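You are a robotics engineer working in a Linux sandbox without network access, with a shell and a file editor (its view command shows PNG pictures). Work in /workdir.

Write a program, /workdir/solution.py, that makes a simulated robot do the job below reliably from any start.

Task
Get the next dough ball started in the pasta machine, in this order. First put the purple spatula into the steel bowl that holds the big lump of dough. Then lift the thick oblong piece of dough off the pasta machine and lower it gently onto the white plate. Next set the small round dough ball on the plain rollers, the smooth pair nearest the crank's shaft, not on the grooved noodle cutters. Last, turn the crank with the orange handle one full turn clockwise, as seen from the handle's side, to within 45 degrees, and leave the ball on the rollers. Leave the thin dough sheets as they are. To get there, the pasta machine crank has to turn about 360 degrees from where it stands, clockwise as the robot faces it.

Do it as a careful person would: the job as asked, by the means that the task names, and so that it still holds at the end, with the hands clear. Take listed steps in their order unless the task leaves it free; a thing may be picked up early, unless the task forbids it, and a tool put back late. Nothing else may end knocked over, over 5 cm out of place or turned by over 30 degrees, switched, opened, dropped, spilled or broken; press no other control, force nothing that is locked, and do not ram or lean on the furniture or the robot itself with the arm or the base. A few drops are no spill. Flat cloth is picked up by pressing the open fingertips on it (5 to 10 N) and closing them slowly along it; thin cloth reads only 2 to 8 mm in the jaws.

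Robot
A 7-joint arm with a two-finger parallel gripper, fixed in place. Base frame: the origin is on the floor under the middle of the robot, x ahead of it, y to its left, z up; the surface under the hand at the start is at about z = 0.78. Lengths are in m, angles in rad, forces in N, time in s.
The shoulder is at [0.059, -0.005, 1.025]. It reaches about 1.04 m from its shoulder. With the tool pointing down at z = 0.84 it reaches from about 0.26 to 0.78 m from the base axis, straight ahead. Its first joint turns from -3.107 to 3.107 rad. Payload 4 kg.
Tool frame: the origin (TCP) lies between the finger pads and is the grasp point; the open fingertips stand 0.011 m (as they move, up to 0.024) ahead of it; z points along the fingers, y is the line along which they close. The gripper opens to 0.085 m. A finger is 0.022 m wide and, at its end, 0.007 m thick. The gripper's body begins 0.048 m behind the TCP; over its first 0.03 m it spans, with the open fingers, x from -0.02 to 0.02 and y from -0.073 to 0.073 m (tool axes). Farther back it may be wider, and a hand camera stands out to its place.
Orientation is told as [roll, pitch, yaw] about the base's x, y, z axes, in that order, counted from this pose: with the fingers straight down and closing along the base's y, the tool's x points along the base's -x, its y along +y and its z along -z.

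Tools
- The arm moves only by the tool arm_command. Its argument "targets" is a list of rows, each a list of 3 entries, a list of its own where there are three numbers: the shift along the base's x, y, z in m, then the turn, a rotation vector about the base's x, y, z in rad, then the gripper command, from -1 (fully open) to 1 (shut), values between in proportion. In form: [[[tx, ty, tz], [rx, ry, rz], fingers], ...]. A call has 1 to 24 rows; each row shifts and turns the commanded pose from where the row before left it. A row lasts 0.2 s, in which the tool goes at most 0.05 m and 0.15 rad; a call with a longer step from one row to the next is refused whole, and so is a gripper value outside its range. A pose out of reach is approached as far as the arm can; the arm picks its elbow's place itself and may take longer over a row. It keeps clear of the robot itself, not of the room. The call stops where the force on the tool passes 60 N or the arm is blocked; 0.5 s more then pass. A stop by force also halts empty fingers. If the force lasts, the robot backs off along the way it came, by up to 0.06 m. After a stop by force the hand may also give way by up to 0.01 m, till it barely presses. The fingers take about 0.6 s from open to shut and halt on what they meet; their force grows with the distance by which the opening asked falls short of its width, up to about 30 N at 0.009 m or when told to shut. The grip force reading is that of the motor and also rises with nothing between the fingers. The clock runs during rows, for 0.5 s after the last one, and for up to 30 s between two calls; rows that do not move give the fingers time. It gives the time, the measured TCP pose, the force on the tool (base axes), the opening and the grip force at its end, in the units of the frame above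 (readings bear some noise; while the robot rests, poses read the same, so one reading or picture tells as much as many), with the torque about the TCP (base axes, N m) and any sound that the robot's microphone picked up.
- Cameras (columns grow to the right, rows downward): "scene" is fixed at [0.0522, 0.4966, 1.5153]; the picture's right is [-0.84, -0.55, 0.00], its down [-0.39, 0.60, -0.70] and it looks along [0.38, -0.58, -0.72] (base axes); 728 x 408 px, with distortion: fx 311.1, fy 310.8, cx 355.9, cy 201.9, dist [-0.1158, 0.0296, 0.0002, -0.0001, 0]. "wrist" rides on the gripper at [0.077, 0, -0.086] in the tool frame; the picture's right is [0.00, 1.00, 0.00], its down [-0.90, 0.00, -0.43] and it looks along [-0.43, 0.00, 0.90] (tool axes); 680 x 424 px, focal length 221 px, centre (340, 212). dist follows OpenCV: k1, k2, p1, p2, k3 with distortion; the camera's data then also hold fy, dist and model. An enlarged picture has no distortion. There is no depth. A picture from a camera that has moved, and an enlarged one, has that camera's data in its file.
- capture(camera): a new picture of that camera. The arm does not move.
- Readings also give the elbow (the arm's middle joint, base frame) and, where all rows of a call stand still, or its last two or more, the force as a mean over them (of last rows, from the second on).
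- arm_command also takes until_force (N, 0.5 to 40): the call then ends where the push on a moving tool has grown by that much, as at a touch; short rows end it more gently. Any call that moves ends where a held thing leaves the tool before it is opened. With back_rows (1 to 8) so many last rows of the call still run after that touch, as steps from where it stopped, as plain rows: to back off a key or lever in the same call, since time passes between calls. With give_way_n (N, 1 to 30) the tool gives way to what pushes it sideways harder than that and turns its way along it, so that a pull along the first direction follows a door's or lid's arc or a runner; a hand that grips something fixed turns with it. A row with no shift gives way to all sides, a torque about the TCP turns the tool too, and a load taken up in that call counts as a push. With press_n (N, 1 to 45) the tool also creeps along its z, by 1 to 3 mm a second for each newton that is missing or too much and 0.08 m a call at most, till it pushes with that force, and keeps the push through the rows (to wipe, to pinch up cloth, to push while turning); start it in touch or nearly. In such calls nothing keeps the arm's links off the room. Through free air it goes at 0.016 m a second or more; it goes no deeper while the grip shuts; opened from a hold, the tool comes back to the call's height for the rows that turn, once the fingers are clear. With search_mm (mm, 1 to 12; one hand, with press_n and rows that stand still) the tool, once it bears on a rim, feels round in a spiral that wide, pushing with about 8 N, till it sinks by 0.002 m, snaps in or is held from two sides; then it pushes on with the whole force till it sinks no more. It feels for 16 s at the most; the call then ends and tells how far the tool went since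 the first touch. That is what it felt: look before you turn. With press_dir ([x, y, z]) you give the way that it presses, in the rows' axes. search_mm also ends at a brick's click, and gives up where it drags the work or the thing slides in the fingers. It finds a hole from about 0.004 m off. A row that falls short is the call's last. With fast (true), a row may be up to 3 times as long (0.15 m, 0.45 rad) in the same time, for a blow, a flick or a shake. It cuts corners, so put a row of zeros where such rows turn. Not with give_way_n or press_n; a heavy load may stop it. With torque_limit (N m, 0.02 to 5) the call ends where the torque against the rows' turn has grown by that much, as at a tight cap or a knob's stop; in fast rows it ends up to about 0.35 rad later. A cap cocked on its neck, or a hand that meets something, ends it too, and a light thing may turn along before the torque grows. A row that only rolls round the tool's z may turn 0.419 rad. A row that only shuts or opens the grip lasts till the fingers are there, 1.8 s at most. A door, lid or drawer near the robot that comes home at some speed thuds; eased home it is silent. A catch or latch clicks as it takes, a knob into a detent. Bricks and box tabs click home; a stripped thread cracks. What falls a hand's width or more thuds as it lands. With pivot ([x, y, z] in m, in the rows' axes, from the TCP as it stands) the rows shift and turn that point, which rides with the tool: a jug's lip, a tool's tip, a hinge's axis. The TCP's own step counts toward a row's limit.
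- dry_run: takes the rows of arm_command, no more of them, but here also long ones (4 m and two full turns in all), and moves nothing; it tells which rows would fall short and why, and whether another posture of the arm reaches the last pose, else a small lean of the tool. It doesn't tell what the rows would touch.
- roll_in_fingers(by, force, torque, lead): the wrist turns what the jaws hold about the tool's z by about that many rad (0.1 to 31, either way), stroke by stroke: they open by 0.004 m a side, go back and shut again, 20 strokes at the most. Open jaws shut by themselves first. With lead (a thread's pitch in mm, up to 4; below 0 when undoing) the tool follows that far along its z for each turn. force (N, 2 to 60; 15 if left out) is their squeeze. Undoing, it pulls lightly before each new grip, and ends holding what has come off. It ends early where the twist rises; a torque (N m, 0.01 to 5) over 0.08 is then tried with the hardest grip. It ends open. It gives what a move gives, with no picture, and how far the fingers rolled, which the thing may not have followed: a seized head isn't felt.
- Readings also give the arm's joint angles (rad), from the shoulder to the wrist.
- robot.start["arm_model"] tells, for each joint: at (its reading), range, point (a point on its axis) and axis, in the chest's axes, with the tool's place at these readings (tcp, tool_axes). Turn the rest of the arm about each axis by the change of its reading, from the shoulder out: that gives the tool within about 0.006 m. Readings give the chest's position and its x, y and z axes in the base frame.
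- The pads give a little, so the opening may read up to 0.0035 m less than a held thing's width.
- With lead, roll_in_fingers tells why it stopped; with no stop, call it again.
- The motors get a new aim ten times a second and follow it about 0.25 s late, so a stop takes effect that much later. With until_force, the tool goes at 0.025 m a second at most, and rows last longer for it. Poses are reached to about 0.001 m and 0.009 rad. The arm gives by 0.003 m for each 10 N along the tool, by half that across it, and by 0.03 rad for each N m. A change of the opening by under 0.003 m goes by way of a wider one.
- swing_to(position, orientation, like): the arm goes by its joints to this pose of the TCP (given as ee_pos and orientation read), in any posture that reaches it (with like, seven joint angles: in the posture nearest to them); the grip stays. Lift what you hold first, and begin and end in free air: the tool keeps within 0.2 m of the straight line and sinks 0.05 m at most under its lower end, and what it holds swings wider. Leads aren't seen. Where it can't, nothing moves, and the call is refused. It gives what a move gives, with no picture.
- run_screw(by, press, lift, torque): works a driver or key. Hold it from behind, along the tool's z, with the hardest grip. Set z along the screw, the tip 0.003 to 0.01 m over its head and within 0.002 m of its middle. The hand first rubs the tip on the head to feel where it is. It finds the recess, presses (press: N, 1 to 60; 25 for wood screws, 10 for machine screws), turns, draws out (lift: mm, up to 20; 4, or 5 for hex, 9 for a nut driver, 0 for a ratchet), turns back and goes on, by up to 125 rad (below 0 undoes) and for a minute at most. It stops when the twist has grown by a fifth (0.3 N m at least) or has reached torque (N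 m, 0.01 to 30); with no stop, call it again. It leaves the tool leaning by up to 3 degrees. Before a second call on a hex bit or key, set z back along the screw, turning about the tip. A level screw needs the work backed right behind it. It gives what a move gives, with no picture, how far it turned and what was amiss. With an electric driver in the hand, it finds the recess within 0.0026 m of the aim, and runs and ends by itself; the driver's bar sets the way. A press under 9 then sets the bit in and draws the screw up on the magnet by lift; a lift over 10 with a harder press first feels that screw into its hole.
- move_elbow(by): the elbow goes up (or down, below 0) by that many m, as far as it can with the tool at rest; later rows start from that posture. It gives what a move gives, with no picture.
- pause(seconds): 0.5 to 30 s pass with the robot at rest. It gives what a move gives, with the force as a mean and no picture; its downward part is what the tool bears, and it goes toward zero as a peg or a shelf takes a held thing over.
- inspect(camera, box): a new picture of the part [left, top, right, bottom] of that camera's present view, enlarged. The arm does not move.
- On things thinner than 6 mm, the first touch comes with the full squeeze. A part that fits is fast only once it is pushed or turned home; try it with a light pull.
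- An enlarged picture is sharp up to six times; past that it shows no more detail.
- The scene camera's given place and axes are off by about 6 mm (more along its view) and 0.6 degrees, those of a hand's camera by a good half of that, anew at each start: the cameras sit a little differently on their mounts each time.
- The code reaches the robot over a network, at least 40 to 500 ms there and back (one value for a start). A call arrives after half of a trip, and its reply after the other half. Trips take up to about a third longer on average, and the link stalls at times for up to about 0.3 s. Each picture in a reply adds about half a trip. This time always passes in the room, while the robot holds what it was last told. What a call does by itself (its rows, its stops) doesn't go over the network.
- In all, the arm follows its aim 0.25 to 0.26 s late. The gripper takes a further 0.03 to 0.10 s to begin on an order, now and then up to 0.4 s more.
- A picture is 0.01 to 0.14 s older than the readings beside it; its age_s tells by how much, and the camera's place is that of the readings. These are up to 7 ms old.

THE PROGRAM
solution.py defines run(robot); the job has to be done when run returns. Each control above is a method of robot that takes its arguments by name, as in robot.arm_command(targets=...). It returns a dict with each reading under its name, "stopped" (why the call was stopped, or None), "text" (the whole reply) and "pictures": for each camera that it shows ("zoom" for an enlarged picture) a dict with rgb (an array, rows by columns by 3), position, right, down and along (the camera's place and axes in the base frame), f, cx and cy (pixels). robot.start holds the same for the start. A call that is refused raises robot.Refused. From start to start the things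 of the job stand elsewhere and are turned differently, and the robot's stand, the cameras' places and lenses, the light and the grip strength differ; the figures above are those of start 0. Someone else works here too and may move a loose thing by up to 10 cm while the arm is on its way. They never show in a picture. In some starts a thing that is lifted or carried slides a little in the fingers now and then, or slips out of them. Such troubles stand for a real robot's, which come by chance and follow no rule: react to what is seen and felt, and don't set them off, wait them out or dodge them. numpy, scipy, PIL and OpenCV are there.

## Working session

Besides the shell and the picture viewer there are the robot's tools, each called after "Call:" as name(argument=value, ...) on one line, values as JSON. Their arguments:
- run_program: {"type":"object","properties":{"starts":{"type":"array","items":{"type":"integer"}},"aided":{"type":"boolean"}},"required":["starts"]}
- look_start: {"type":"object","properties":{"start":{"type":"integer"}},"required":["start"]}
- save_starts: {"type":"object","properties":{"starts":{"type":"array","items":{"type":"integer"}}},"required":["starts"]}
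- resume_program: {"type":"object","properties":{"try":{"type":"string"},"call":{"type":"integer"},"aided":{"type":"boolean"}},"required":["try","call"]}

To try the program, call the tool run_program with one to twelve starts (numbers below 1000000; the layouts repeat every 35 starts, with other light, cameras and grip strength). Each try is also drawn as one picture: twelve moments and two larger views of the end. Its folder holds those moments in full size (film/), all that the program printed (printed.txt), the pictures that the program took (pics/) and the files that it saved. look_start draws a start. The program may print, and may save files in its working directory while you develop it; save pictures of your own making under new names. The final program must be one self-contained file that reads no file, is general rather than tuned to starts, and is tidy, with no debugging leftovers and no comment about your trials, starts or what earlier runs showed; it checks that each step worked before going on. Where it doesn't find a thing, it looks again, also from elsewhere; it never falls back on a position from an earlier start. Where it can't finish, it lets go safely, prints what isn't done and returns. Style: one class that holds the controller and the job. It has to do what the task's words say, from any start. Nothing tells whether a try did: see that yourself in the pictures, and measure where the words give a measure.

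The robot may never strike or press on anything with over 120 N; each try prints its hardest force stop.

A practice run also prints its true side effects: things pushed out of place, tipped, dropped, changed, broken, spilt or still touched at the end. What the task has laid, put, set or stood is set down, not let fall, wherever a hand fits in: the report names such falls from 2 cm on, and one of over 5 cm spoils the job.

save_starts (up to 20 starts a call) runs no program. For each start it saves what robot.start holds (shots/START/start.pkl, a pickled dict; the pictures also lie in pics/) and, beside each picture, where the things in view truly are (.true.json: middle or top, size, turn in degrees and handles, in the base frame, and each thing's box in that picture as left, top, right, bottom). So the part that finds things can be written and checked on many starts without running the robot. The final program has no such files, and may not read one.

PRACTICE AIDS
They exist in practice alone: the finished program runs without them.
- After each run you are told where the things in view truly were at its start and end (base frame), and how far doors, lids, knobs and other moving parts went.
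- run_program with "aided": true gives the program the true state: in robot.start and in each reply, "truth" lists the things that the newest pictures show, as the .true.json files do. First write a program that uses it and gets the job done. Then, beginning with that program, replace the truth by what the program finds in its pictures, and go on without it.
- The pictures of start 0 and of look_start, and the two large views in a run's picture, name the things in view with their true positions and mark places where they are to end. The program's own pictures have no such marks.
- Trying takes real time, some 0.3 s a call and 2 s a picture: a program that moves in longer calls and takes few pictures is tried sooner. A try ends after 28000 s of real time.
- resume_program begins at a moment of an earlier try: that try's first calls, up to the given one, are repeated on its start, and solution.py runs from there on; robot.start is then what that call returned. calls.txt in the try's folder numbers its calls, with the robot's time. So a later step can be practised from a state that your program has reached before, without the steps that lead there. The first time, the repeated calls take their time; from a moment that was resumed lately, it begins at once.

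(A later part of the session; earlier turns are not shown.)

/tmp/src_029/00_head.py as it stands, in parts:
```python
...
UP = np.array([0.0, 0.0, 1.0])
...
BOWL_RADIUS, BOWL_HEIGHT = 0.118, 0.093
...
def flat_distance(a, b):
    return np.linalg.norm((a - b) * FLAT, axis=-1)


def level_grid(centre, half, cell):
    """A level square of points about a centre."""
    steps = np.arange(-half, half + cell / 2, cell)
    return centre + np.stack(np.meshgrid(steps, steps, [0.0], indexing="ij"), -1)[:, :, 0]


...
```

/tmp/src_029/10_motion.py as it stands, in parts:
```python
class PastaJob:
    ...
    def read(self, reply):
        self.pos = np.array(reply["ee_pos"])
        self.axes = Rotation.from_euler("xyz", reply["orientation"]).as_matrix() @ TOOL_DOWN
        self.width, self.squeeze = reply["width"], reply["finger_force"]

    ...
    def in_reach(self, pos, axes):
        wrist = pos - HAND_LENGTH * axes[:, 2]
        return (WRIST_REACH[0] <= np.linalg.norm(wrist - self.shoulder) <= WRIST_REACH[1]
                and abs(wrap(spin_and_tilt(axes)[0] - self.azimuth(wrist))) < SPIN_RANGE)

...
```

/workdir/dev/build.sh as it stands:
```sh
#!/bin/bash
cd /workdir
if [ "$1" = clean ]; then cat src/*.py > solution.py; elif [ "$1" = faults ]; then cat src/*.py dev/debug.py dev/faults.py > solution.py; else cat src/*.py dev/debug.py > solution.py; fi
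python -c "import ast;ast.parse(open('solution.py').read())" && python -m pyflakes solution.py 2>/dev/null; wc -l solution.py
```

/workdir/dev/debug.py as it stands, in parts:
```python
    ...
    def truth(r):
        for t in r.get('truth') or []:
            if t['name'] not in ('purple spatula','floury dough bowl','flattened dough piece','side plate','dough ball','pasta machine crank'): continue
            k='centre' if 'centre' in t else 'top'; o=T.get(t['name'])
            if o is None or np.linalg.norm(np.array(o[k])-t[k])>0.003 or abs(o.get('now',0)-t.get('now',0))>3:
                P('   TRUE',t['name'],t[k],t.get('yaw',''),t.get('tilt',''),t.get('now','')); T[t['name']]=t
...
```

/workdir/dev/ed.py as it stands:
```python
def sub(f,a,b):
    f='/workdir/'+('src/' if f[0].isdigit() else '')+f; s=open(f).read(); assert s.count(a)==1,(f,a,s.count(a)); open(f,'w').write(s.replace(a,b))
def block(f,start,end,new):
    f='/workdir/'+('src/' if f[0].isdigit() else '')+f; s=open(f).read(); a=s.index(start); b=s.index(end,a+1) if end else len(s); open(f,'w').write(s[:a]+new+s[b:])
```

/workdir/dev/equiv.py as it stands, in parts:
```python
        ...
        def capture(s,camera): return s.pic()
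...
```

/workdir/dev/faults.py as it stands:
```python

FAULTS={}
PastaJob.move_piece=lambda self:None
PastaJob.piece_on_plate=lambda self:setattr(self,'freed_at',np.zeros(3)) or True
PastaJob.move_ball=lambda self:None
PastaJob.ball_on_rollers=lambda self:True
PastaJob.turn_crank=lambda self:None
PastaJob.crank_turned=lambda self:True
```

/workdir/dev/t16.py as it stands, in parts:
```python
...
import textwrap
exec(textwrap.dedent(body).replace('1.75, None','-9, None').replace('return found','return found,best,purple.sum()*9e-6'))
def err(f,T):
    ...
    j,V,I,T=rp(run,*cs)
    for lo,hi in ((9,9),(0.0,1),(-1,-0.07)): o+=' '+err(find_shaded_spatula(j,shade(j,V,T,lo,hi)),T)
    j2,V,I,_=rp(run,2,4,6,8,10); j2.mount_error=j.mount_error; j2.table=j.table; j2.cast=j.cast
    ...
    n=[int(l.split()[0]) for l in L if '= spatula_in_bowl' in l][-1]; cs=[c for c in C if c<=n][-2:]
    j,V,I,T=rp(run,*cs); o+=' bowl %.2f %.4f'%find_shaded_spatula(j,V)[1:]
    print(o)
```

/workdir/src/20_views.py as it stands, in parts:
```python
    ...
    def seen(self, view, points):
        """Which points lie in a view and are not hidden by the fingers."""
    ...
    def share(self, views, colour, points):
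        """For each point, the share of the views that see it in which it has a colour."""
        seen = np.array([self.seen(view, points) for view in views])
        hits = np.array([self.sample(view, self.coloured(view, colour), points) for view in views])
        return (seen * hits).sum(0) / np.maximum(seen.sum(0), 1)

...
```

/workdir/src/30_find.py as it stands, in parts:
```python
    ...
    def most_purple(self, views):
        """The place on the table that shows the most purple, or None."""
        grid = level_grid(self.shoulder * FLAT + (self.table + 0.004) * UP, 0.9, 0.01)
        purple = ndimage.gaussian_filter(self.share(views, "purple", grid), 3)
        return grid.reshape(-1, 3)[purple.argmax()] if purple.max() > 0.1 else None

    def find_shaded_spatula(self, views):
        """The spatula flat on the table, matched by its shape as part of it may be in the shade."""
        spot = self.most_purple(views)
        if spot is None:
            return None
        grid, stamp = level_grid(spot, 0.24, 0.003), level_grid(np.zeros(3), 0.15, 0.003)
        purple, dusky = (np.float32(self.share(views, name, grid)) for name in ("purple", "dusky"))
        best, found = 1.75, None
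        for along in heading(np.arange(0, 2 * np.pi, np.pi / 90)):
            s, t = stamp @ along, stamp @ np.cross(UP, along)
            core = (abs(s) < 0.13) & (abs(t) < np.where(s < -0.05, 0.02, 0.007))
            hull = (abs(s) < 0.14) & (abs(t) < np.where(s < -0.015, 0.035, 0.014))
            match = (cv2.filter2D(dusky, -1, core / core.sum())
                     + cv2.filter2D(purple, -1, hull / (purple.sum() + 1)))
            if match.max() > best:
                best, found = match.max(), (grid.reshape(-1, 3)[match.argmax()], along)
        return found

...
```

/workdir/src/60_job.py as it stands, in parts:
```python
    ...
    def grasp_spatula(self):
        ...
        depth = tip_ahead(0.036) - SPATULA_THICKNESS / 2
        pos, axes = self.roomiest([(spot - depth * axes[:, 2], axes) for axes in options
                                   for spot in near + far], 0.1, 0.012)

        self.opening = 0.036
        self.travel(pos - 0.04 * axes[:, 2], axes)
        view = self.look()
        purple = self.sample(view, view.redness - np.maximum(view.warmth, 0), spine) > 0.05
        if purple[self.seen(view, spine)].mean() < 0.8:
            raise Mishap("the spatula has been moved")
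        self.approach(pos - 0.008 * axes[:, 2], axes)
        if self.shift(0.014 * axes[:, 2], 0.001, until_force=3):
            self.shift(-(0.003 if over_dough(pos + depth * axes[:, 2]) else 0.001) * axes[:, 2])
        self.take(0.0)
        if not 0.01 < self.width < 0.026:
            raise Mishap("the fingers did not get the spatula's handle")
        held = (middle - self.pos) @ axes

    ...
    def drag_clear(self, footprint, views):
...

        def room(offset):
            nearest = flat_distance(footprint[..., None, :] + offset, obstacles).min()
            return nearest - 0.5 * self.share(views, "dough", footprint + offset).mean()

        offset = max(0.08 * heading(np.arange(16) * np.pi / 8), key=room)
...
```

```bash
cd /workdir && python - <<'E'
import sys; sys.path.insert(0,'dev')
from ed import *
sub('30_find.py','level_grid(spot, 0.24, 0.003), level_grid(np.zeros(3), 0.15, 0.003)','level_grid(spot, 0.36, 0.004), level_grid(np.zeros(3), 0.148, 0.004)')
E
sed -i 's/purple.sum()\*9e-6/purple.sum()*16e-6/' dev/t16.py; timeout 560 python dev/t16.py
```

```text
(70, 72) 1.92/77(-3 -2 -1) 4.8
(80, 82) 2.00/75(+1 +1 -1) 4.9
(84, 86, 88, 90, 92) 1.99/78(-2 +2 -1) 4.8
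(94, 96, 98, 100, 102) 1.92/72(-23 +3 -3) 4.5
start1 2.00/87(+7 +2 +0) 2.00/61(+7 -4 -4) 2.00/54(+69 +2 +0) tour 2.00/91(+7 +2 +0) bowl 1.79 0.0115
start15 2.00/86(+1 +0 -1) 2.00/61(+1 +0 -1) 2.00/52(+1 +2 -1) tour 2.00/91(+5 +1 +1) bowl 1.69 0.0104
start20 2.00/86(+5 -2 +1) 2.00/61(+5 -2 +1) 2.00/52(+5 -0 +1) tour 1.94/96(+1 -3 +1) bowl 1.87 0.0115
start22 2.00/87(+1 -2 +2) 2.00/61(+1 -2 +2) 2.00/53(+3 -2 +2) tour 1.99/89(+3 +4 +2) bowl 1.60 0.0101
start24 2.00/85(+2 -1 +0) 2.00/60(+2 -1 +0) 2.00/53(+3 +0 +0) tour 1.90/88(-4 -3 +0) bowl 1.60 0.0112
start4 2.00/87(+2 -1 +1) 2.00/61(+2 -1 +1) 2.00/54(+1 +1 +1) tour 2.00/89(+2 -1 +1) bowl 1.81 0.0099
start8 1.91/95(+1 +3 -1) 1.88/70(-1 +3 -1) 1.98/53(+2 +0 +1) tour 2.00/89(+1 +3 -1) bowl 1.86 0.0121
start9 1.90/95(+6 +2 +0) 1.96/63(+6 -2 -4) 1.85/62(+6 +0 +0) tour 1.95/92(+2 +3 +0) bowl 1.83 0.0103
start72 1.97/90(+3 +1 +1) 1.96/64(+5 -3 -1) 2.00/54(+3 +1 +1) tour 1.95/95(+5 -3 +1) bowl 1.65 0.0119
start75 1.98/83(+1 -1 +0) 1.97/59(+1 -1 +0) 1.97/53(+4 +2 +0) tour 1.93/95(-2 +3 +0) bowl 1.70 0.0101
start77 1.93/94(+1 +2 -1) 1.91/69(+1 +2 -1) 2.00/54(+4 +1 -1) tour 1.97/94(+0 +3 -1) bowl 1.60 0.0113
start82 1.88/98(+6 +1 -1) 2.00/61(+4 -3 -1) 1.81/65(+4 +2 -1) tour 1.93/97(+0 -1 +1) bowl 1.69 0.0128
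```

```bash
cd /workdir && python - <<'E'
import sys; sys.path.insert(0,'dev')
from ed import *
sub('30_find.py','level_grid(spot, 0.36, 0.004), level_grid(np.zeros(3), 0.148, 0.004)','level_grid(spot, 0.24, 0.003), level_grid(np.zeros(3), 0.15, 0.003)')
sub('30_find.py','''        if spot is None:
            return None
        grid, stamp''','''        if spot is None or (self.bowl is not None and flat_distance(spot, self.bowl) < BOWL_RADIUS):
            return None
        grid, stamp''')
sub('60_job.py','''        if purple[self.seen(view, spine)].mean() < 0.8:
''','''        checked = self.seen(view, spine) & (self.share(views, "purple", spine) > 0.75)
        if purple[checked].sum() < 0.8 * checked.sum():
''')
E
python - <<'E'
import re
s=open('/workdir/dev/t16.py').read()
s=s.replace("16e-6","9e-6").replace("o+=' bowl %.2f %.4f'%find_shaded_spatula(j,V)[1:]","o+=' bowl %s %.3f'%(find_shaded_spatula(j,V),flat_distance(j.most_purple(V),j.bowl))")
s=s.replace("for lo,hi in ((9,9),(0.0,1),(-1,-0.07)): o+=","for lo,hi in ((0.0,1),): o+=")
open('/workdir/dev/t16.py','w').write(s)
E
timeout 560 python dev/t16.py; dev/build.sh; cat dev/debug.py | head -80; awk 'length>100' src/*.py
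```

```text
(70, 72) 1.91/77(-4 -2 -1) 3.9
(80, 82) 2.00/75(-1 +1 -1) 3.9
(84, 86, 88, 90, 92) 1.99/78(-4 +1 -1) 4.1
(94, 96, 98, 100, 102) 1.92/72(-28 +3 -3) 4.0
start1 2.00/61(+4 -5 -4) tour 2.00/91(+6 +1 +0) bowl None 0.064
start15 2.00/61(+1 +0 -1) tour 2.00/91(+4 +1 +1) bowl None 0.071
start20 2.00/61(+3 -1 +1) tour 1.94/96(+4 -3 +1) bowl None 0.065
start22 2.00/61(+1 +2 -0) tour 1.99/89(+2 +6 -0) bowl None 0.063
start24 2.00/61(+3 -2 +2) tour 1.96/83(-0 -4 +0) bowl None 0.063
start4 2.00/61(+2 -0 +1) tour 2.00/89(+5 -2 +1) bowl None 0.072
start8 2.00/62(-1 +1 -1) tour 2.00/89(+3 +0 +1) bowl None 0.075
start9 2.00/61(+3 +2 +0) tour 2.00/88(+0 +2 +0) bowl None 0.071
start72 1.96/64(+5 -3 -1) tour 1.95/95(+4 -1 +1) bowl None 0.055
start75 1.98/59(+4 +1 +0) tour 1.97/91(+2 +3 +0) bowl None 0.061
start77 2.00/62(+1 +0 -1) tour 1.99/93(+3 +2 -1) bowl None 0.065
start82 2.00/61(+2 +0 +1) tour 2.00/91(-2 -1 +1) bowl None 0.075
1417 solution.py


# ---- development logging ----
import pickle as _pickle, time as _time
_plain_run = run
HOMES={0:(0.365,-0.09,1.176),1:(0.235,-0.294,1.16),3:(0.424,-0.178,1.108),4:(0.2,-0.318,1.177),6:(0.419,-0.19,1.114),7:(0.256,-0.276,1.171),8:(0.258,-0.274,1.149),11:(0.415,-0.09,1.134),12:(0.349,0.141,1.192),14:(0.517,0.168,1.094),17:(0.376,-0.012,1.168),18:(0.404,-0.22,1.097),19:(0.222,-0.303,1.153)}
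FAULTS={}
def inject(where,at,P):
    '''practice only: open the fingers once during a carry, to test the recovery'''
    import inspect
    f=PastaJob.travel; done=[]; ats=at if isinstance(at,list) else [at]
    def g(self,pos,axes,step=0.04):
        fr=inspect.currentframe().f_back
        while fr.f_code.co_name=='g': fr=fr.f_back
        at=ats[min(len(done),len(ats)-1)]
        if len(done)<len(ats) and fr.f_code.co_name==where and self.taken_from is not None and (at!='plate' or flat_distance(pos,self.plate)<0.1):
            done.append(1); self.rise()
            if where=='move_piece': self.move(*self.upright(self.aim,bearing(self.frame[:,0]))); self.pinches=0
            if at=='plate': self.move(self.plate*FLAT+self.aim[2]*UP+(0.085,-0.02,0),None,step)
            elif isinstance(at,tuple): self.move(self.on_machine(at+(0,))*FLAT+self.aim[2]*UP,None,step)
            else: self.move(self.aim+at*(pos-self.aim)*FLAT,axes if at>0.5 else None,step)
            P('INJECT',where,at)
            o,t=self.opening,self.taken_from; self.taken_from=None; self.grip(0.06); self.grip(o); self.taken_from=t; self.grip(o)
        return f(self,pos,axes,step)
    PastaJob.travel=g
def run(robot):
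    log=open('log.txt','w',buffering=1); T={}; st={'n':0,'t':0,'depth':0,'job':SimpleNamespace(taken_from=None)}
    np.set_printoptions(suppress=True,precision=4,linewidth=200)
    def P(*a): print('%3d %5.1f '%(st['n'],st['t'])+'  '*st['depth']+' '.join(map(str,a)),file=log)
    def truth(r):
        for t in r.get('truth') or []:
            if t['name'] not in ('purple spatula','floury dough bowl','flattened dough piece','side plate','dough ball','pasta machine crank'): continue
            k='centre' if 'centre' in t else 'top'; o=T.get(t['name'])
            if o is None or np.linalg.norm(np.array(o[k])-t[k])>0.003 or abs(o.get('now',0)-t.get('now',0))>3:
                P('   TRUE',t['name'],t[k],t.get('yaw',''),t.get('tilt',''),t.get('now','')); T[t['name']]=t
    class R:
        def __getattr__(s,n):
            f=getattr(robot,n)
            if n in('start','Refused'): return f
            def g(**k):
                r=f(**k); st['n']+=1; st['t']=r.get('clock',st['t'])
                if 'ee_pos' in r and (r.get('stopped') or np.linalg.norm(r['contact_force'])>4 or r.get('sound') or 'heard' in r['text']):
                    P('   CALL',n,k.get('until_force',''),np.round(r['ee_pos'],4),'F',r['contact_force'],'w',r['width'],(r.get('stopped') or '')[-70:],r.get('sound',''))
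                if 'press_n' in k: P('   PRESS',np.round(r['ee_pos'],4),r['contact_force'],r['width'],r['finger_force'],r['text'][:300].replace(chr(10),' '))
                if n=='arm_command' and st['job'].taken_from is not None: P('   HOLD',r['width'],r['finger_force'])
                st['last']=r; truth(r)
                if n in('capture','inspect'):
                    p=dict(r['pictures']['wrist' if n=='capture' and k.get('camera')=='wrist' else 'zoom' if n=='inspect' else 'scene']); J=st['job']
                    p['rgb']=cv2.imencode('.png',p['rgb'])[1]
                    _pickle.dump(dict(p=p,truth=dict(T),**{a:getattr(J,a,None) for a in('mount_error','cast','table','width','pos','axes','origin','frame','handle','bowl','plate','ball','spatula','piece','facing')}),open('v%03d.pkl'%st['n'],'wb'))
                return r
            return g
    def short(v):
        if isinstance(v,np.ndarray): return str(v) if v.size<5 else f'<{v.shape}>'
        if isinstance(v,(tuple,list)): return '('+' '.join(short(x) for x in v[:3])+')'
        if isinstance(v,SimpleNamespace): return f'{v.middle} {v.along} {v.misfit:.3f}' if hasattr(v,'misfit') else 'view'
        return '%.4f'%v if isinstance(v,float) else str(v)
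    def hook(name,enter):
        f=getattr(PastaJob,name)
        def g(self,*a,**k):
            st['job']=self
            if enter: P('>',name); st['depth']+=1
            try: r=f(self,*a,**k)
            except Exception as e:
                if enter: st['depth']-=1
                P('!',name,repr(e)[:200],'' if isinstance(e,Mishap) else __import__('traceback').format_exc()); raise
            if enter: st['depth']-=1
            x=''
            if name in('find_plate','find_bowl','find_ball','fit_machine'): x=np.round(getattr(self,'last_score',0),2)
            if name=='calibrate': x=(self.mount_error*1000,round(self.table,4),round(self.cast,2))
            if name in('take','release'): x=(self.pos,self.width,st['last'].get('finger_force'),st['last'].get('joint angles'))
            if name=='holds_dough': x=(self.width,self.squeeze)
            if name=='read_crank': x=np.degrees(self.turned).round(1)
            if name=='locate_machine': x=(self.origin,np.degrees(bearing(self.frame[:,0])).round(2),self.handle)
            if name=='roomiest': x=np.round([spin_and_tilt(r[1])[0],np.linalg.norm(spin_and_tilt(r[1])[1])],2)
            if r is not None or not enter or len(str(x)): P('=',name,short(r),str(x).replace('array','').replace('np.float64',''))
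            return r
        setattr(PastaJob,name,g)
    _rs=PastaJob.ring_score
    def rs(self,views,channel,centres,radius,gap,sphere):
```

Call:
resume_program(try="037_start22", call=68, aided=true)

```text
start 22: the program crashed; ended at 132 s after 0 calls; force stops 0; side effects: spatula was dropped, not set down; purple spatula was let fall 14 cm into its place; picture: runs/038_start22/film.png
truly, at the start (base frame, m): purple spatula middle [0.602, -0.027, 0.784], turned -4.0 degrees; floury dough bowl middle [0.608, 0.158, 0.827], turned -90.0 degrees; flattened dough piece middle [0.532, -0.447, 0.901]; side plate middle [0.318, -0.168, 0.79], turned 168.0 degrees; dough ball middle [0.864, 0.007, 0.795]; pasta machine rollers top [0.566, -0.434, 0.893], turned -93.0 degrees; pasta machine crank middle [0.503, -0.395, 0.871], turned to -0.0 degrees (shut 0.0, open 360.0); dough lump middle [0.616, 0.174, 0.827]
truly, at the end (base frame, m): purple spatula middle [0.534, -0.019, 0.784], turned 11.0 degrees; floury dough bowl middle [0.609, 0.159, 0.827], turned -90.0 degrees; flattened dough piece middle [0.532, -0.447, 0.901]; side plate middle [0.318, -0.168, 0.79], turned 168.0 degrees; dough ball middle [0.864, 0.007, 0.795]; pasta machine crank middle [0.503, -0.395, 0.871], turned to -0.0 degrees (shut 0.0, open 360.0); dough lump middle [0.616, 0.174, 0.827]; dough sheet middle [0.676, -0.185, 0.782]; dough sheet middle [0.74, -0.186, 0.782]; dough sheet middle [0.804, -0.176, 0.782]
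truly, parts that move: pasta machine crank turns from 0 (shut) to 360 (open) degrees: -0 at the start, -0 to -0 on the way, -0 at the end; plain roller turns from 0 (shut) to 360 (open) degrees: -0 at the start, -0 to -0 on the way, -0 at the end; thickness dial turns from 0 (shut) to 270 (open) degrees: 45 at the start, 45 to 45 on the way, 45 at the end; right wide noodle roller turns from 0 (shut) to 360 (open) degrees: 0 at the start, 0 to 0 on the way, 0 at the end
Traceback (most recent call last):
  File "solution.py", line 1417, in run
    _plain_run(R())
    ~~~~~~~~~~^^^^^
  File "solution.py", line 1321, in run
    PastaJob(robot).work()
    ~~~~~~~~^^^^^^^
  File "solution.py", line 138, in __init__
    self.cast = self.colour_cast([robot.start["pictures"]["wrist"]])
                                  ~~~~~~~~~~~~~~~~~~~~~~~^^^^^^^^^
KeyError: 'wrist'
```

```bash
cd /workdir && sed -n 58,76p runs/037_start22/calls.txt | cut -c1-170; sed -n 80,120p dev/debug.py
```

```text
58 116.3 s capture
59 118.6 s arm_command
60 121.9 s arm_command
61 123.0 s arm_command
62 124.4 s arm_command
63 125.6 s arm_command
64 127.5 s arm_command
65 129.5 s arm_command
66 130.9 s arm_command
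67 132.9 s arm_command
68 134.6 s arm_command
69 136.6 s arm_command
70 136.9 s inspect
71 139.3 s arm_command
72 139.6 s inspect
73 142.2 s arm_command
74 142.6 s inspect
75 144.0 s arm_command
76 144.3 s inspect
    def rs(self,views,channel,centres,radius,gap,sphere):
        r=_rs(self,views,channel,centres,radius,gap,sphere)
        if gap==min(radius/4,0.01): self.last_score=r.max()
        return r
    PastaJob.ring_score=rs
    _es=PastaJob.edge_score
    def es(self,*a):
        r=_es(self,*a); self.last_score=r.max(); return r
    PastaJob.edge_score=es
    for n in dir(PastaJob):
        if n!='locate_piece' and n.startswith(('locate_','move_','pinch_','grasp_')) or n in('survey','search','recover','turn_crank','read_crank','spatula_in_bowl','piece_on_plate','ball_on_rollers','crank_turned'): hook(n,True)
        elif n in('find_spatula','find_plate','find_bowl','find_ball','find_handle','find_piece','locate_piece','find_stray_ball','fit_machine','calibrate','take','release','holds_dough','piece_on_guide','ring_stays','spatula_rest','roomiest'): hook(n,False)
    truth(robot.start)
    for s,faults in FAULTS.items():
        if np.linalg.norm(np.array(robot.start['ee_pos'])-HOMES[s])<0.002:
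            for where,frac in faults: inject(where,frac,P)
    _plain_run(R())
```

```bash
cd /workdir && python - <<'E'
import sys; sys.path.insert(0,'dev')
from ed import *
sub('dev/debug.py','''    truth(robot.start)
''','''    truth(robot.start)
    for cam in ('wrist','scene'):
        if cam not in robot.start.setdefault('pictures',{}): robot.start['pictures'][cam]=robot.capture(camera=cam)['pictures'][cam]
''')
E
dev/build.sh
```

```text
1419 solution.py
```

Call:
resume_program(try="037_start22", call=68, aided=true)

```text
start 22: the program ran to its end; ended at 555 s after 235 calls; force stops 0; side effects: none; picture: runs/039_start22/film.png
truly, at the start (base frame, m): purple spatula middle [0.602, -0.027, 0.784], turned -4.0 degrees; floury dough bowl middle [0.608, 0.158, 0.827], turned -90.0 degrees; flattened dough piece middle [0.532, -0.447, 0.901]; side plate middle [0.318, -0.168, 0.79], turned 168.0 degrees; dough ball middle [0.864, 0.007, 0.795]; pasta machine rollers top [0.566, -0.434, 0.893], turned -93.0 degrees; pasta machine crank middle [0.503, -0.395, 0.871], turned to -0.0 degrees (shut 0.0, open 360.0); dough lump middle [0.616, 0.174, 0.827]
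truly, at the end (base frame, m): purple spatula middle [0.676, 0.143, 0.868], turned 34.0 degrees; floury dough bowl middle [0.609, 0.159, 0.827], turned -90.0 degrees; flattened dough piece middle [0.331, -0.156, 0.792]; side plate middle [0.318, -0.168, 0.79], turned 168.0 degrees; dough ball middle [0.567, -0.433, 0.911]; pasta machine rollers top [0.566, -0.434, 0.893], turned -93.0 degrees; pasta machine crank middle [0.503, -0.395, 0.873], turned to 363.9 degrees (shut 0.0, open 360.0); dough lump middle [0.616, 0.175, 0.827]; dough sheet middle [0.676, -0.185, 0.782]; dough sheet middle [0.74, -0.186, 0.782]
truly, parts that move: pasta machine crank turns from 0 (shut) to 360 (open) degrees: -0 at the start, -0.5 to 364 on the way, 363.9 at the end; plain roller turns from 0 (shut) to 360 (open) degrees: -0 at the start, -0.4 to 363.9 on the way, 363.9 at the end; thickness dial turns from 0 (shut) to 270 (open) degrees: 45 at the start, 45 to 45 on the way, 45 at the end; left wide noodle roller turns from 0 (shut) to 360 (open) degrees: 0 at the start, 0 to 0 on the way, 0 at the end; right wide noodle roller turns from 0 (shut) to 360 (open) degrees: 0 at the start, 0 to 0 on the way, 0 at the end; left fine noodle roller turns from 0 (shut) to 360 (open) degrees: 0 at the start, 0 to 0 on the way, 0 at the end; right fine noodle roller turns from 0 (shut) to 360 (open) degrees: 0 at the start, 0 to 0 on the way, 0 at the end
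Starting over: the arm fell short of its aim.
The job is done.
```

```bash
cd /workdir && grep -v HOLD runs/039_start22/log.txt | cut -c1-190 | sed -n 1,90p
```

```text
  0   0.0    TRUE purple spatula [0.534, -0.019, 0.784] 11.0 0 
  0   0.0    TRUE floury dough bowl [0.609, 0.159, 0.827] -90.0 0 
  0   0.0    TRUE flattened dough piece [0.532, -0.447, 0.901]   
  0   0.0    TRUE side plate [0.318, -0.168, 0.79] 168.0 0 
  0   0.0    TRUE dough ball [0.864, 0.007, 0.795]   
  0   0.0    TRUE pasta machine crank [0.503, -0.395, 0.871]   -0.0
  0   0.0 > survey
 10 150.7   = calibrate None (([3.6182, 2.6507, 4.8486, 0.1133, 6.483 , 0.2745]), 0.7822, 0.0)
 10 150.7   = find_spatula ([ 0.5311 -0.0169  0.7862] [0.9848 0.1736 0.    ]) 
 10 150.7   = find_plate [ 0.3191 -0.1667  0.8012] 0.88
 10 150.7   = find_bowl [0.6101 0.1576 0.8752] 0.73
 10 150.7   = find_ball [0.8618 0.0094 0.7982] 0.63
 10 150.7   = find_handle [ 0.3417 -0.3283  0.8502] [-0.9988 -0.049   0.    ] 0.016 
 10 150.7   > locate_machine
 14 164.5     = find_handle [ 0.3439 -0.3289  0.8511] [-0.9988  0.0481  0.    ] 0.018 
 18 169.0     = fit_machine ([ 0.5671 -0.4345  0.8795] -0.0471) 0.55
 22 177.3     = fit_machine ([ 0.5671 -0.4344  0.8792] -0.0490) 0.6
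 22 177.3   = locate_machine None (([ 0.567 , -0.4344,  0.8792]), (-2.81), ([-0.228 ,  0.0945, -0.0281]))
 22 177.3 > move_spatula
 22 177.3   > locate_bowl
 28 186.2     = find_bowl [0.6086 0.1584 0.8722] 0.62
 28 186.2     = find_bowl [0.6088 0.1578 0.8722] 0.62
 28 186.2   = locate_bowl (view view view) 
 28 186.2   > grasp_spatula
 28 186.2     > locate_spatula
 32 192.5       = find_spatula ([ 0.5341 -0.0169  0.7832] [0.9848 0.1736 0.    ]) 
 32 192.5     = locate_spatula (view view) 
 32 192.5     = roomiest ([ 0.5355 -0.0167  0.8012] <(3, 3)>) [0.17 0.3 ]
 41 214.1        CALL arm_command 3 [ 0.5345 -0.0177  0.8053] F [-0.5, 0.3, 0.4] w 0.0356 ommanded pose now lies on the row's line, as far along as the tool got 
 44 217.7     = take None (([ 0.5341, -0.0172,  0.8063]), 0.02, 21.2, [-0.017, 0.581, 0.101, 2.056, -0.585, 0.25, 0.819])
 46 222.9        TRUE purple spatula [0.607, -0.049, 0.787] 10.0 0 
 47 224.5        CALL arm_command 2 [ 0.6083 -0.0471  0.8065] F [-0.3, -0.5, -0.1] w 0.02 ommanded pose now lies on the row's line, as far along as the tool got 
 47 224.5        TRUE purple spatula [0.607, -0.048, 0.784] 10.0 0 
 50 229.8     = release None (([ 0.5562, -0.0568,  0.9698]), 0.0362, 0.0, [0.056, 0.34, 0.321, 1.766, -0.321, 0.794, 0.604])
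 50 229.8   > grasp_spatula
 50 229.8     > locate_spatula
 54 233.4       = find_spatula ([ 0.6071 -0.0469  0.7832] [0.9781 0.2079 0.    ]) 
 58 242.4       = find_spatula ([ 0.6066 -0.0473  0.7836] [0.9825 0.1859 0.0129]) 
 58 242.4     = locate_spatula (view view) 
 58 242.4     = roomiest ([ 0.695  -0.0306  0.802 ] <(3, 3)>) [0.19 0.  ]
 64 258.9        CALL arm_command 3 [ 0.695  -0.0307  0.803 ] F [0.6, -0.2, 0.5] w 0.0362 ommanded pose now lies on the row's line, as far along as the tool got 
 67 262.6     = take None (([ 0.6953, -0.0306,  0.8042]), 0.0199, 20.6, [0.037, 1.0, 0.204, 1.037, -0.19, 1.121, 0.349])
 68 263.7        TRUE purple spatula [0.607, -0.047, 0.787] 10.0 0 
 69 267.7        TRUE purple spatula [0.684, -0.049, 0.784] 11.0 0 
 70 269.1        CALL arm_command 2 [ 0.7747 -0.031   0.8089] F [-0.6, 0.0, 1.8] w 0.0198 ommanded pose now lies on the row's line, as far along as the tool got 
 73 274.1     ! release Mishap('the arm fell short of its aim') 
 73 274.1   ! grasp_spatula Mishap('the arm fell short of its aim') 
 73 274.1 ! move_spatula Mishap('the arm fell short of its aim') 
 73 274.1 > recover
 75 277.7   ! release Mishap('the arm fell short of its aim') 
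 78 282.6   ! release Mishap('the arm fell short of its aim') 
 81 287.8   ! release Mishap('the arm fell short of its aim') 
 82 289.8 > spatula_in_bowl
 86 295.1   = find_spatula ([ 0.6839 -0.0483  0.7852] [0.9817 0.1903 0.    ]) 
 86 295.1   = find_bowl [0.6088 0.1577 0.8722] 0.71
 86 295.1 = spatula_in_bowl False 
 86 295.1 > move_spatula
 86 295.1   > locate_bowl
 92 300.8     = find_bowl [0.6087 0.1579 0.8722] 0.62
 92 300.8     = find_bowl [0.6087 0.1584 0.8722] 0.63
 92 300.8   = locate_bowl (view view view) 
 92 300.8   > grasp_spatula
 92 300.8     > locate_spatula
 96 306.1       = find_spatula ([ 0.6835 -0.0488  0.784 ] [0.9811 0.1933 0.0043]) 
 96 306.1     = locate_spatula (view view) 
 96 306.1     = roomiest ([ 0.6904 -0.0475  0.802 ] <(3, 3)>) [0.19 0.  ]
102 319.9        CALL arm_command 5 [ 0.6882 -0.0485  0.8027] F [-0.6, -0.3, 4.0] w 0.0361  
105 325.9        CALL arm_command 3 [ 0.6901 -0.0478  0.803 ] F [-0.8, 0.0, 1.2] w 0.0361 ommanded pose now lies on the row's line, as far along as the tool got 
108 329.6     = take None (([ 0.6904, -0.0475,  0.8043]), 0.0195, 20.8, [0.218, 1.063, 0.712, 1.066, -0.648, 1.218, 0.627])
109 331.4        TRUE purple spatula [0.683, -0.05, 0.82] 11.0 3 
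109 331.4   = grasp_spatula (1.0000 [-0.007  -0.      0.0211]) 
109 331.4   = spatula_rest ([0.6739 0.1415 0.8715] [0.8149 0.5445 0.1987]) 
110 333.5      TRUE purple spatula [0.684, -0.049, 0.946] 11.0 3 
111 335.1      TRUE purple spatula [0.685, -0.052, 0.909] 33.0 3 
112 337.3      TRUE purple spatula [0.675, 0.141, 0.91] 33.0 3 
113 337.3   = ring_stays True 
114 339.4      TRUE purple spatula [0.674, 0.142, 0.899] 34.0 15 
115 342.6      CALL arm_command 2.5 [0.6769 0.1434 0.8966] F [0.1, 0.0, 1.3] w 0.0195 ommanded pose now lies on the row's line, as far along as the tool got 
115 342.6      TRUE purple spatula [0.675, 0.142, 0.872] 34.0 14 
116 342.6   = ring_stays True 
117 344.6      TRUE purple spatula [0.676, 0.143, 0.868] 34.0 16 
119 347.9   = release None (([0.6645, 0.1338, 0.9689]), 0.0322, 0.0, [0.494, 0.714, 0.642, 1.192, -0.552, 1.213, 0.738])
119 347.9 > spatula_in_bowl
123 351.7   = find_spatula None 
123 351.7   = find_bowl [0.6086 0.1579 0.8722] 0.69
123 351.7 = spatula_in_bowl True 
123 351.7 > move_piece
123 351.7   > locate_plate
125 355.9     = find_plate [ 0.3176 -0.1677  0.7982] 0.81
125 355.9   = locate_plate (view) 
```

```bash
cd /workdir && python - <<'E'
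import sys; sys.path.insert(0,'dev')
from ed import *
sub('60_job.py','''        def room(offset):
            nearest''','''        def room(offset):
            if not self.in_reach(self.aim + offset + 0.15 * UP, self.aim_axes):
                return -np.inf
            nearest''')
E
dev/build.sh; awk 'length>100' src/*.py
```

```text
1421 solution.py
```

Call:
run_program(starts=[22,55,43,36,49,47], aided=true)

```text
start 22: the program ran to its end; ended at 446 s after 247 calls; force stops 0; side effects: none; picture: runs/040_start22/film.png
truly, at the start (base frame, m): purple spatula middle [0.602, -0.027, 0.784], turned -4.0 degrees; floury dough bowl middle [0.608, 0.158, 0.827], turned -90.0 degrees; flattened dough piece middle [0.532, -0.447, 0.901]; side plate middle [0.318, -0.168, 0.79], turned 168.0 degrees; dough ball middle [0.864, 0.007, 0.795]; pasta machine rollers top [0.566, -0.434, 0.893], turned -93.0 degrees; pasta machine crank middle [0.503, -0.395, 0.871], turned to -0.0 degrees (shut 0.0, open 360.0); dough lump middle [0.616, 0.174, 0.827]
truly, at the end (base frame, m): purple spatula middle [0.677, 0.142, 0.867], turned 32.0 degrees; floury dough bowl middle [0.609, 0.159, 0.827], turned -89.0 degrees; flattened dough piece middle [0.332, -0.151, 0.793]; side plate middle [0.318, -0.168, 0.79], turned 168.0 degrees; dough ball middle [0.566, -0.434, 0.912]; pasta machine rollers top [0.566, -0.434, 0.893], turned -93.0 degrees; pasta machine crank middle [0.503, -0.395, 0.873], turned to 363.9 degrees (shut 0.0, open 360.0); dough lump middle [0.616, 0.175, 0.827]; dough sheet middle [0.676, -0.185, 0.782]; dough sheet middle [0.74, -0.186, 0.782]
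truly, parts that move: pasta machine crank turns from 0 (shut) to 360 (open) degrees: -0 at the start, -0.4 to 363.9 on the way, 363.9 at the end; plain roller turns from 0 (shut) to 360 (open) degrees: -0 at the start, -0.4 to 363.9 on the way, 363.9 at the end; thickness dial turns from 0 (shut) to 270 (open) degrees: 45 at the start, 45 to 45 on the way, 45 at the end; left wide noodle roller turns from 0 (shut) to 360 (open) degrees: 0 at the start, 0 to 0 on the way, 0 at the end; right wide noodle roller turns from 0 (shut) to 360 (open) degrees: 0 at the start, 0 to 0 on the way, 0 at the end; left fine noodle roller turns from 0 (shut) to 360 (open) degrees: 0 at the start, 0 to 0 on the way, 0 at the end; right fine noodle roller turns from 0 (shut) to 360 (open) degrees: 0 at the start, 0 to 0 on the way, 0 at the end
Starting over: there is no room to grip the spatula.
The job is done.

start 55: the program ran to its end; ended at 348 s after 171 calls; force stops 0; side effects: none; picture: runs/040_start55/film.png
truly, at the start (base frame, m): purple spatula middle [0.606, -0.21, 0.784], turned 77.0 degrees; floury dough bowl middle [0.705, 0.17, 0.827], turned -179.0 degrees; flattened dough piece middle [0.532, -0.447, 0.901]; side plate middle [0.33, -0.06, 0.79], turned -90.0 degrees; dough ball middle [0.864, 0.007, 0.795]; pasta machine rollers top [0.566, -0.434, 0.893], turned -93.0 degrees; pasta machine crank middle [0.503, -0.395, 0.871], turned to -0.0 degrees (shut 0.0, open 360.0)
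truly, at the end (base frame, m): purple spatula middle [0.669, 0.212, 0.869], turned 80.0 degrees; floury dough bowl middle [0.705, 0.17, 0.827], turned -179.0 degrees; flattened dough piece middle [0.338, -0.046, 0.792]; side plate middle [0.33, -0.06, 0.79], turned -90.0 degrees; dough ball middle [0.566, -0.434, 0.912]; pasta machine rollers top [0.566, -0.434, 0.893], turned -93.0 degrees; pasta machine crank middle [0.503, -0.395, 0.872], turned to 360.9 degrees (shut 0.0, open 360.0); plain roller middle [0.566, -0.448, 0.88], turned to 360.9 degrees (shut 0.0, open 360.0); dough sheet middle [0.676, -0.185, 0.782]; thickness dial middle [0.668, -0.436, 0.88], turned to 45.0 degrees (shut 0.0, open 270.0); left wide noodle roller middle [0.563, -0.5, 0.887], turned to 0.0 degrees (shut 0.0, open 360.0); dough sheet middle [0.74, -0.186, 0.782]; right wide noodle roller middle [0.562, -0.517, 0.887], turned to 0.0 degrees (shut 0.0, open 360.0); left fine noodle roller middle [0.561, -0.535, 0.887], turned to 0.0 degrees (shut 0.0, open 360.0); right fine noodle roller middle [0.56, -0.552, 0.887], turned to 0.0 degrees (shut 0.0, open 360.0); dough sheet middle [0.804, -0.176, 0.782]
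truly, parts that move: pasta machine crank turns from 0 (shut) to 360 (open) degrees: -0 at the start, -0.4 to 360.9 on the way, 360.9 at the end; plain roller turns from 0 (shut) to 360 (open) degrees: -0 at the start, -0.4 to 360.9 on the way, 360.9 at the end; thickness dial turns from 0 (shut) to 270 (open) degrees: 45 at the start, 45 to 45 on the way, 45 at the end; left wide noodle roller turns from 0 (shut) to 360 (open) degrees: 0 at the start, 0 to 0 on the way, 0 at the end; right wide noodle roller turns from 0 (shut) to 360 (open) degrees: 0 at the start, 0 to 0 on the way, 0 at the end; left fine noodle roller turns from 0 (shut) to 360 (open) degrees: 0 at the start, 0 to 0 on the way, 0 at the end; right fine noodle roller turns from 0 (shut) to 360 (open) degrees: 0 at the start, 0 to 0 on the way, 0 at the end
The job is done.

start 43: the program ran to its end; ended at 307 s after 177 calls; force stops 0; side effects: none; picture: runs/040_start43/film.png
truly, at the start (base frame, m): purple spatula middle [0.591, -0.178, 0.785], turned 11.0 degrees; floury dough bowl middle [0.572, 0.136, 0.827], turned 162.0 degrees; flattened dough piece middle [0.582, -0.447, 0.901]; side plate middle [0.324, -0.153, 0.79], turned 90.0 degrees; dough ball middle [0.914, 0.007, 0.795]; pasta machine rollers top [0.616, -0.434, 0.893], turned -93.0 degrees; pasta machine crank middle [0.553, -0.395, 0.871], turned to -0.0 degrees (shut 0.0, open 360.0); dough lump middle [0.585, 0.124, 0.827]
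truly, at the end (base frame, m): purple spatula middle [0.526, 0.077, 0.868], turned -82.0 degrees; floury dough bowl middle [0.572, 0.136, 0.827], turned 162.0 degrees; flattened dough piece middle [0.333, -0.143, 0.793]; side plate middle [0.324, -0.153, 0.79], turned 90.0 degrees; dough ball middle [0.616, -0.434, 0.912]; pasta machine rollers top [0.616, -0.434, 0.893], turned -93.0 degrees; pasta machine crank middle [0.553, -0.395, 0.873], turned to 364.0 degrees (shut 0.0, open 360.0); dough lump middle [0.585, 0.124, 0.827]; dough sheet middle [0.726, -0.185, 0.782]; plain roller middle [0.616, -0.448, 0.88], turned to 364.0 degrees (shut 0.0, open 360.0); dough sheet middle [0.79, -0.186, 0.782]; left wide noodle roller middle [0.613, -0.5, 0.887], turned to 0.0 degrees (shut 0.0, open 360.0)
truly, parts that move: pasta machine crank turns from 0 (shut) to 360 (open) degrees: -0 at the start, -0.5 to 364 on the way, 364 at the end; plain roller turns from 0 (shut) to 360 (open) degrees: -0 at the start, -0.5 to 364 on the way, 364 at the end; right wide noodle roller turns from 0 (shut) to 360 (open) degrees: 0 at the start, 0 to 0 on the way, 0 at the end; left fine noodle roller turns from 0 (shut) to 360 (open) degrees: 0 at the start, 0 to 0 on the way, 0 at the end; right fine noodle roller turns from 0 (shut) to 360 (open) degrees: 0 at the start, 0 to 0 on the way, 0 at the end; left wide noodle roller turns from 0 (shut) to 360 (open) degrees: 0 at the start, 0 to 0 on the way, 0 at the end; thickness dial turns from 0 (shut) to 270 (open) degrees: 45 at the start, 45 to 45 on the way, 45 at the end
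Starting over: the fingers are empty.
The job is done.

start 36: the program ran to its end; ended at 301 s after 176 calls; force stops 0; side effects: none; picture: runs/040_start36/film.png
truly, at the start (base frame, m): purple spatula middle [0.193, -0.389, 0.784], turned 132.0 degrees; floury dough bowl middle [0.455, -0.322, 0.827], turned -137.0 degrees; flattened dough piece middle [0.06, -0.692, 0.901]; side plate middle [0.221, -0.185, 0.79], turned -45.0 degrees; dough ball middle [0.616, -0.606, 0.795]; pasta machine rollers top [0.094, -0.707, 0.893], turned -138.0 degrees; pasta machine crank middle [0.077, -0.635, 0.871], turned to -0.0 degrees (shut 0.0, open 360.0); dough lump middle [0.472, -0.317, 0.827]
truly, at the end (base frame, m): purple spatula middle [0.518, -0.356, 0.87], turned 20.0 degrees; floury dough bowl middle [0.455, -0.322, 0.827], turned -137.0 degrees; flattened dough piece middle [0.245, -0.171, 0.793]; side plate middle [0.221, -0.185, 0.79], turned -45.0 degrees; dough ball middle [0.095, -0.707, 0.911]; pasta machine rollers top [0.094, -0.707, 0.893], turned -138.0 degrees; pasta machine crank middle [0.077, -0.635, 0.872], turned to 361.2 degrees (shut 0.0, open 360.0); dough lump middle [0.472, -0.316, 0.827]; dough sheet middle [0.347, -0.608, 0.782]; dough sheet middle [0.392, -0.654, 0.782]; plain roller middle [0.083, -0.717, 0.88], turned to 361.2 degrees (shut 0.0, open 360.0)
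truly, parts that move: pasta machine crank turns from 0 (shut) to 360 (open) degrees: -0 at the start, -0.4 to 361.2 on the way, 361.2 at the end; plain roller turns from 0 (shut) to 360 (open) degrees: -0 at the start, -0.4 to 361.2 on the way, 361.2 at the end; right wide noodle roller turns from 0 (shut) to 360 (open) degrees: 0 at the start, 0 to 0 on the way, 0 at the end; left fine noodle roller turns from 0 (shut) to 360 (open) degrees: 0 at the start, 0 to 0 on the way, 0 at the end; right fine noodle roller turns from 0 (shut) to 360 (open) degrees: 0 at the start, 0 to 0 on the way, 0 at the end; thickness dial turns from 0 (shut) to 270 (open) degrees: 45 at the start, 45 to 45 on the way, 45 at the end; left wide noodle roller turns from 0 (shut) to 360 (open) degrees: 0 at the start, 0 to 0 on the way, 0 at the end
The job is done.

start 49: the program ran to its end; ended at 286 s after 168 calls; force stops 0; side effects: none; picture: runs/040_start49/film.png
truly, at the start (base frame, m): purple spatula middle [0.577, -0.206, 0.784], turned 83.0 degrees; floury dough bowl middle [0.622, 0.118, 0.827], turned -5.0 degrees; flattened dough piece middle [0.532, -0.447, 0.901]; side plate middle [0.325, 0.086, 0.79], turned 41.0 degrees; dough ball middle [0.864, 0.007, 0.795]; pasta machine rollers top [0.566, -0.434, 0.893], turned -93.0 degrees; pasta machine crank middle [0.503, -0.395, 0.871], turned to -0.0 degrees (shut 0.0, open 360.0)
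truly, at the end (base frame, m): purple spatula middle [0.652, 0.181, 0.867], turned 112.0 degrees; floury dough bowl middle [0.622, 0.118, 0.827], turned -5.0 degrees; flattened dough piece middle [0.323, 0.104, 0.792]; side plate middle [0.325, 0.086, 0.79], turned 41.0 degrees; dough ball middle [0.567, -0.434, 0.912]; pasta machine rollers top [0.566, -0.434, 0.893], turned -93.0 degrees; pasta machine crank middle [0.503, -0.395, 0.873], turned to 363.6 degrees (shut 0.0, open 360.0); plain roller middle [0.566, -0.448, 0.88], turned to 363.6 degrees (shut 0.0, open 360.0); dough sheet middle [0.676, -0.185, 0.782]; thickness dial middle [0.668, -0.436, 0.88], turned to 45.0 degrees (shut 0.0, open 270.0); left wide noodle roller middle [0.563, -0.5, 0.887], turned to 0.0 degrees (shut 0.0, open 360.0); right wide noodle roller middle [0.562, -0.517, 0.887], turned to 0.0 degrees (shut 0.0, open 360.0); dough sheet middle [0.74, -0.186, 0.782]; left fine noodle roller middle [0.561, -0.535, 0.887], turned to 0.0 degrees (shut 0.0, open 360.0); dough lump middle [0.606, 0.126, 0.827]; right fine noodle roller middle [0.56, -0.552, 0.887], turned to 0.0 degrees (shut 0.0, open 360.0)
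truly, parts that move: pasta machine crank turns from 0 (shut) to 360 (open) degrees: -0 at the start, -0.5 to 363.6 on the way, 363.6 at the end; plain roller turns from 0 (shut) to 360 (open) degrees: -0 at the start, -0.5 to 363.6 on the way, 363.6 at the end; thickness dial turns from 0 (shut) to 270 (open) degrees: 45 at the start, 45 to 45 on the way, 45 at the end; right wide noodle roller turns from 0 (shut) to 360 (open) degrees: 0 at the start, 0 to 0 on the way, 0 at the end; left wide noodle roller turns from 0 (shut) to 360 (open) degrees: 0 at the start, 0 to 0 on the way, 0 at the end; left fine noodle roller turns from 0 (shut) to 360 (open) degrees: 0 at the start, 0 to 0 on the way, 0 at the end; right fine noodle roller turns from 0 (shut) to 360 (open) degrees: 0 at the start, 0 to 0 on the way, 0 at the end
The job is done.

start 47: the program ran to its end; ended at 292 s after 168 calls; force stops 0; side effects: none; picture: runs/040_start47/film.png
truly, at the start (base frame, m): purple spatula middle [0.522, -0.196, 0.784], turned -151.0 degrees; floury dough bowl middle [0.666, 0.1, 0.827], turned 112.0 degrees; flattened dough piece middle [0.532, -0.447, 0.901]; side plate middle [0.311, 0.183, 0.79], turned 136.0 degrees; dough ball middle [0.864, 0.007, 0.795]; pasta machine rollers top [0.566, -0.434, 0.893], turned -93.0 degrees; pasta machine crank middle [0.503, -0.395, 0.871], turned to -0.0 degrees (shut 0.0, open 360.0); plain roller middle [0.566, -0.448, 0.88], turned to -0.0 degrees (shut 0.0, open 360.0)
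truly, at the end (base frame, m): purple spatula middle [0.599, 0.091, 0.869], turned -125.0 degrees; floury dough bowl middle [0.666, 0.1, 0.827], turned 112.0 degrees; flattened dough piece middle [0.307, 0.192, 0.793]; side plate middle [0.311, 0.183, 0.79], turned 136.0 degrees; dough ball middle [0.567, -0.433, 0.911]; pasta machine rollers top [0.566, -0.434, 0.893], turned -93.0 degrees; pasta machine crank middle [0.503, -0.395, 0.873], turned to 363.6 degrees (shut 0.0, open 360.0); dough lump middle [0.665, 0.082, 0.827]; dough sheet middle [0.676, -0.185, 0.782]; dough sheet middle [0.74, -0.186, 0.782]; plain roller middle [0.566, -0.448, 0.88], turned to 363.6 degrees (shut 0.0, open 360.0); dough sheet middle [0.804, -0.176, 0.782]; thickness dial middle [0.668, -0.436, 0.88], turned to 45.0 degrees (shut 0.0, open 270.0)
truly, parts that move: pasta machine crank turns from 0 (shut) to 360 (open) degrees: -0 at the start, -0.5 to 363.7 on the way, 363.6 at the end; plain roller turns from 0 (shut) to 360 (open) degrees: -0 at the start, -0.5 to 363.7 on the way, 363.6 at the end; thickness dial turns from 0 (shut) to 270 (open) degrees: 45 at the start, 45 to 45 on the way, 45 at the end; right wide noodle roller turns from 0 (shut) to 360 (open) degrees: 0 at the start, 0 to 0 on the way, 0 at the end; left fine noodle roller turns from 0 (shut) to 360 (open) degrees: 0 at the start, 0 to 0 on the way, 0 at the end; right fine noodle roller turns from 0 (shut) to 360 (open) degrees: 0 at the start, 0 to 0 on the way, 0 at the end; left wide noodle roller turns from 0 (shut) to 360 (open) degrees: 0 at the start, 0 to 0 on the way, 0 at the end
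The job is done.
```

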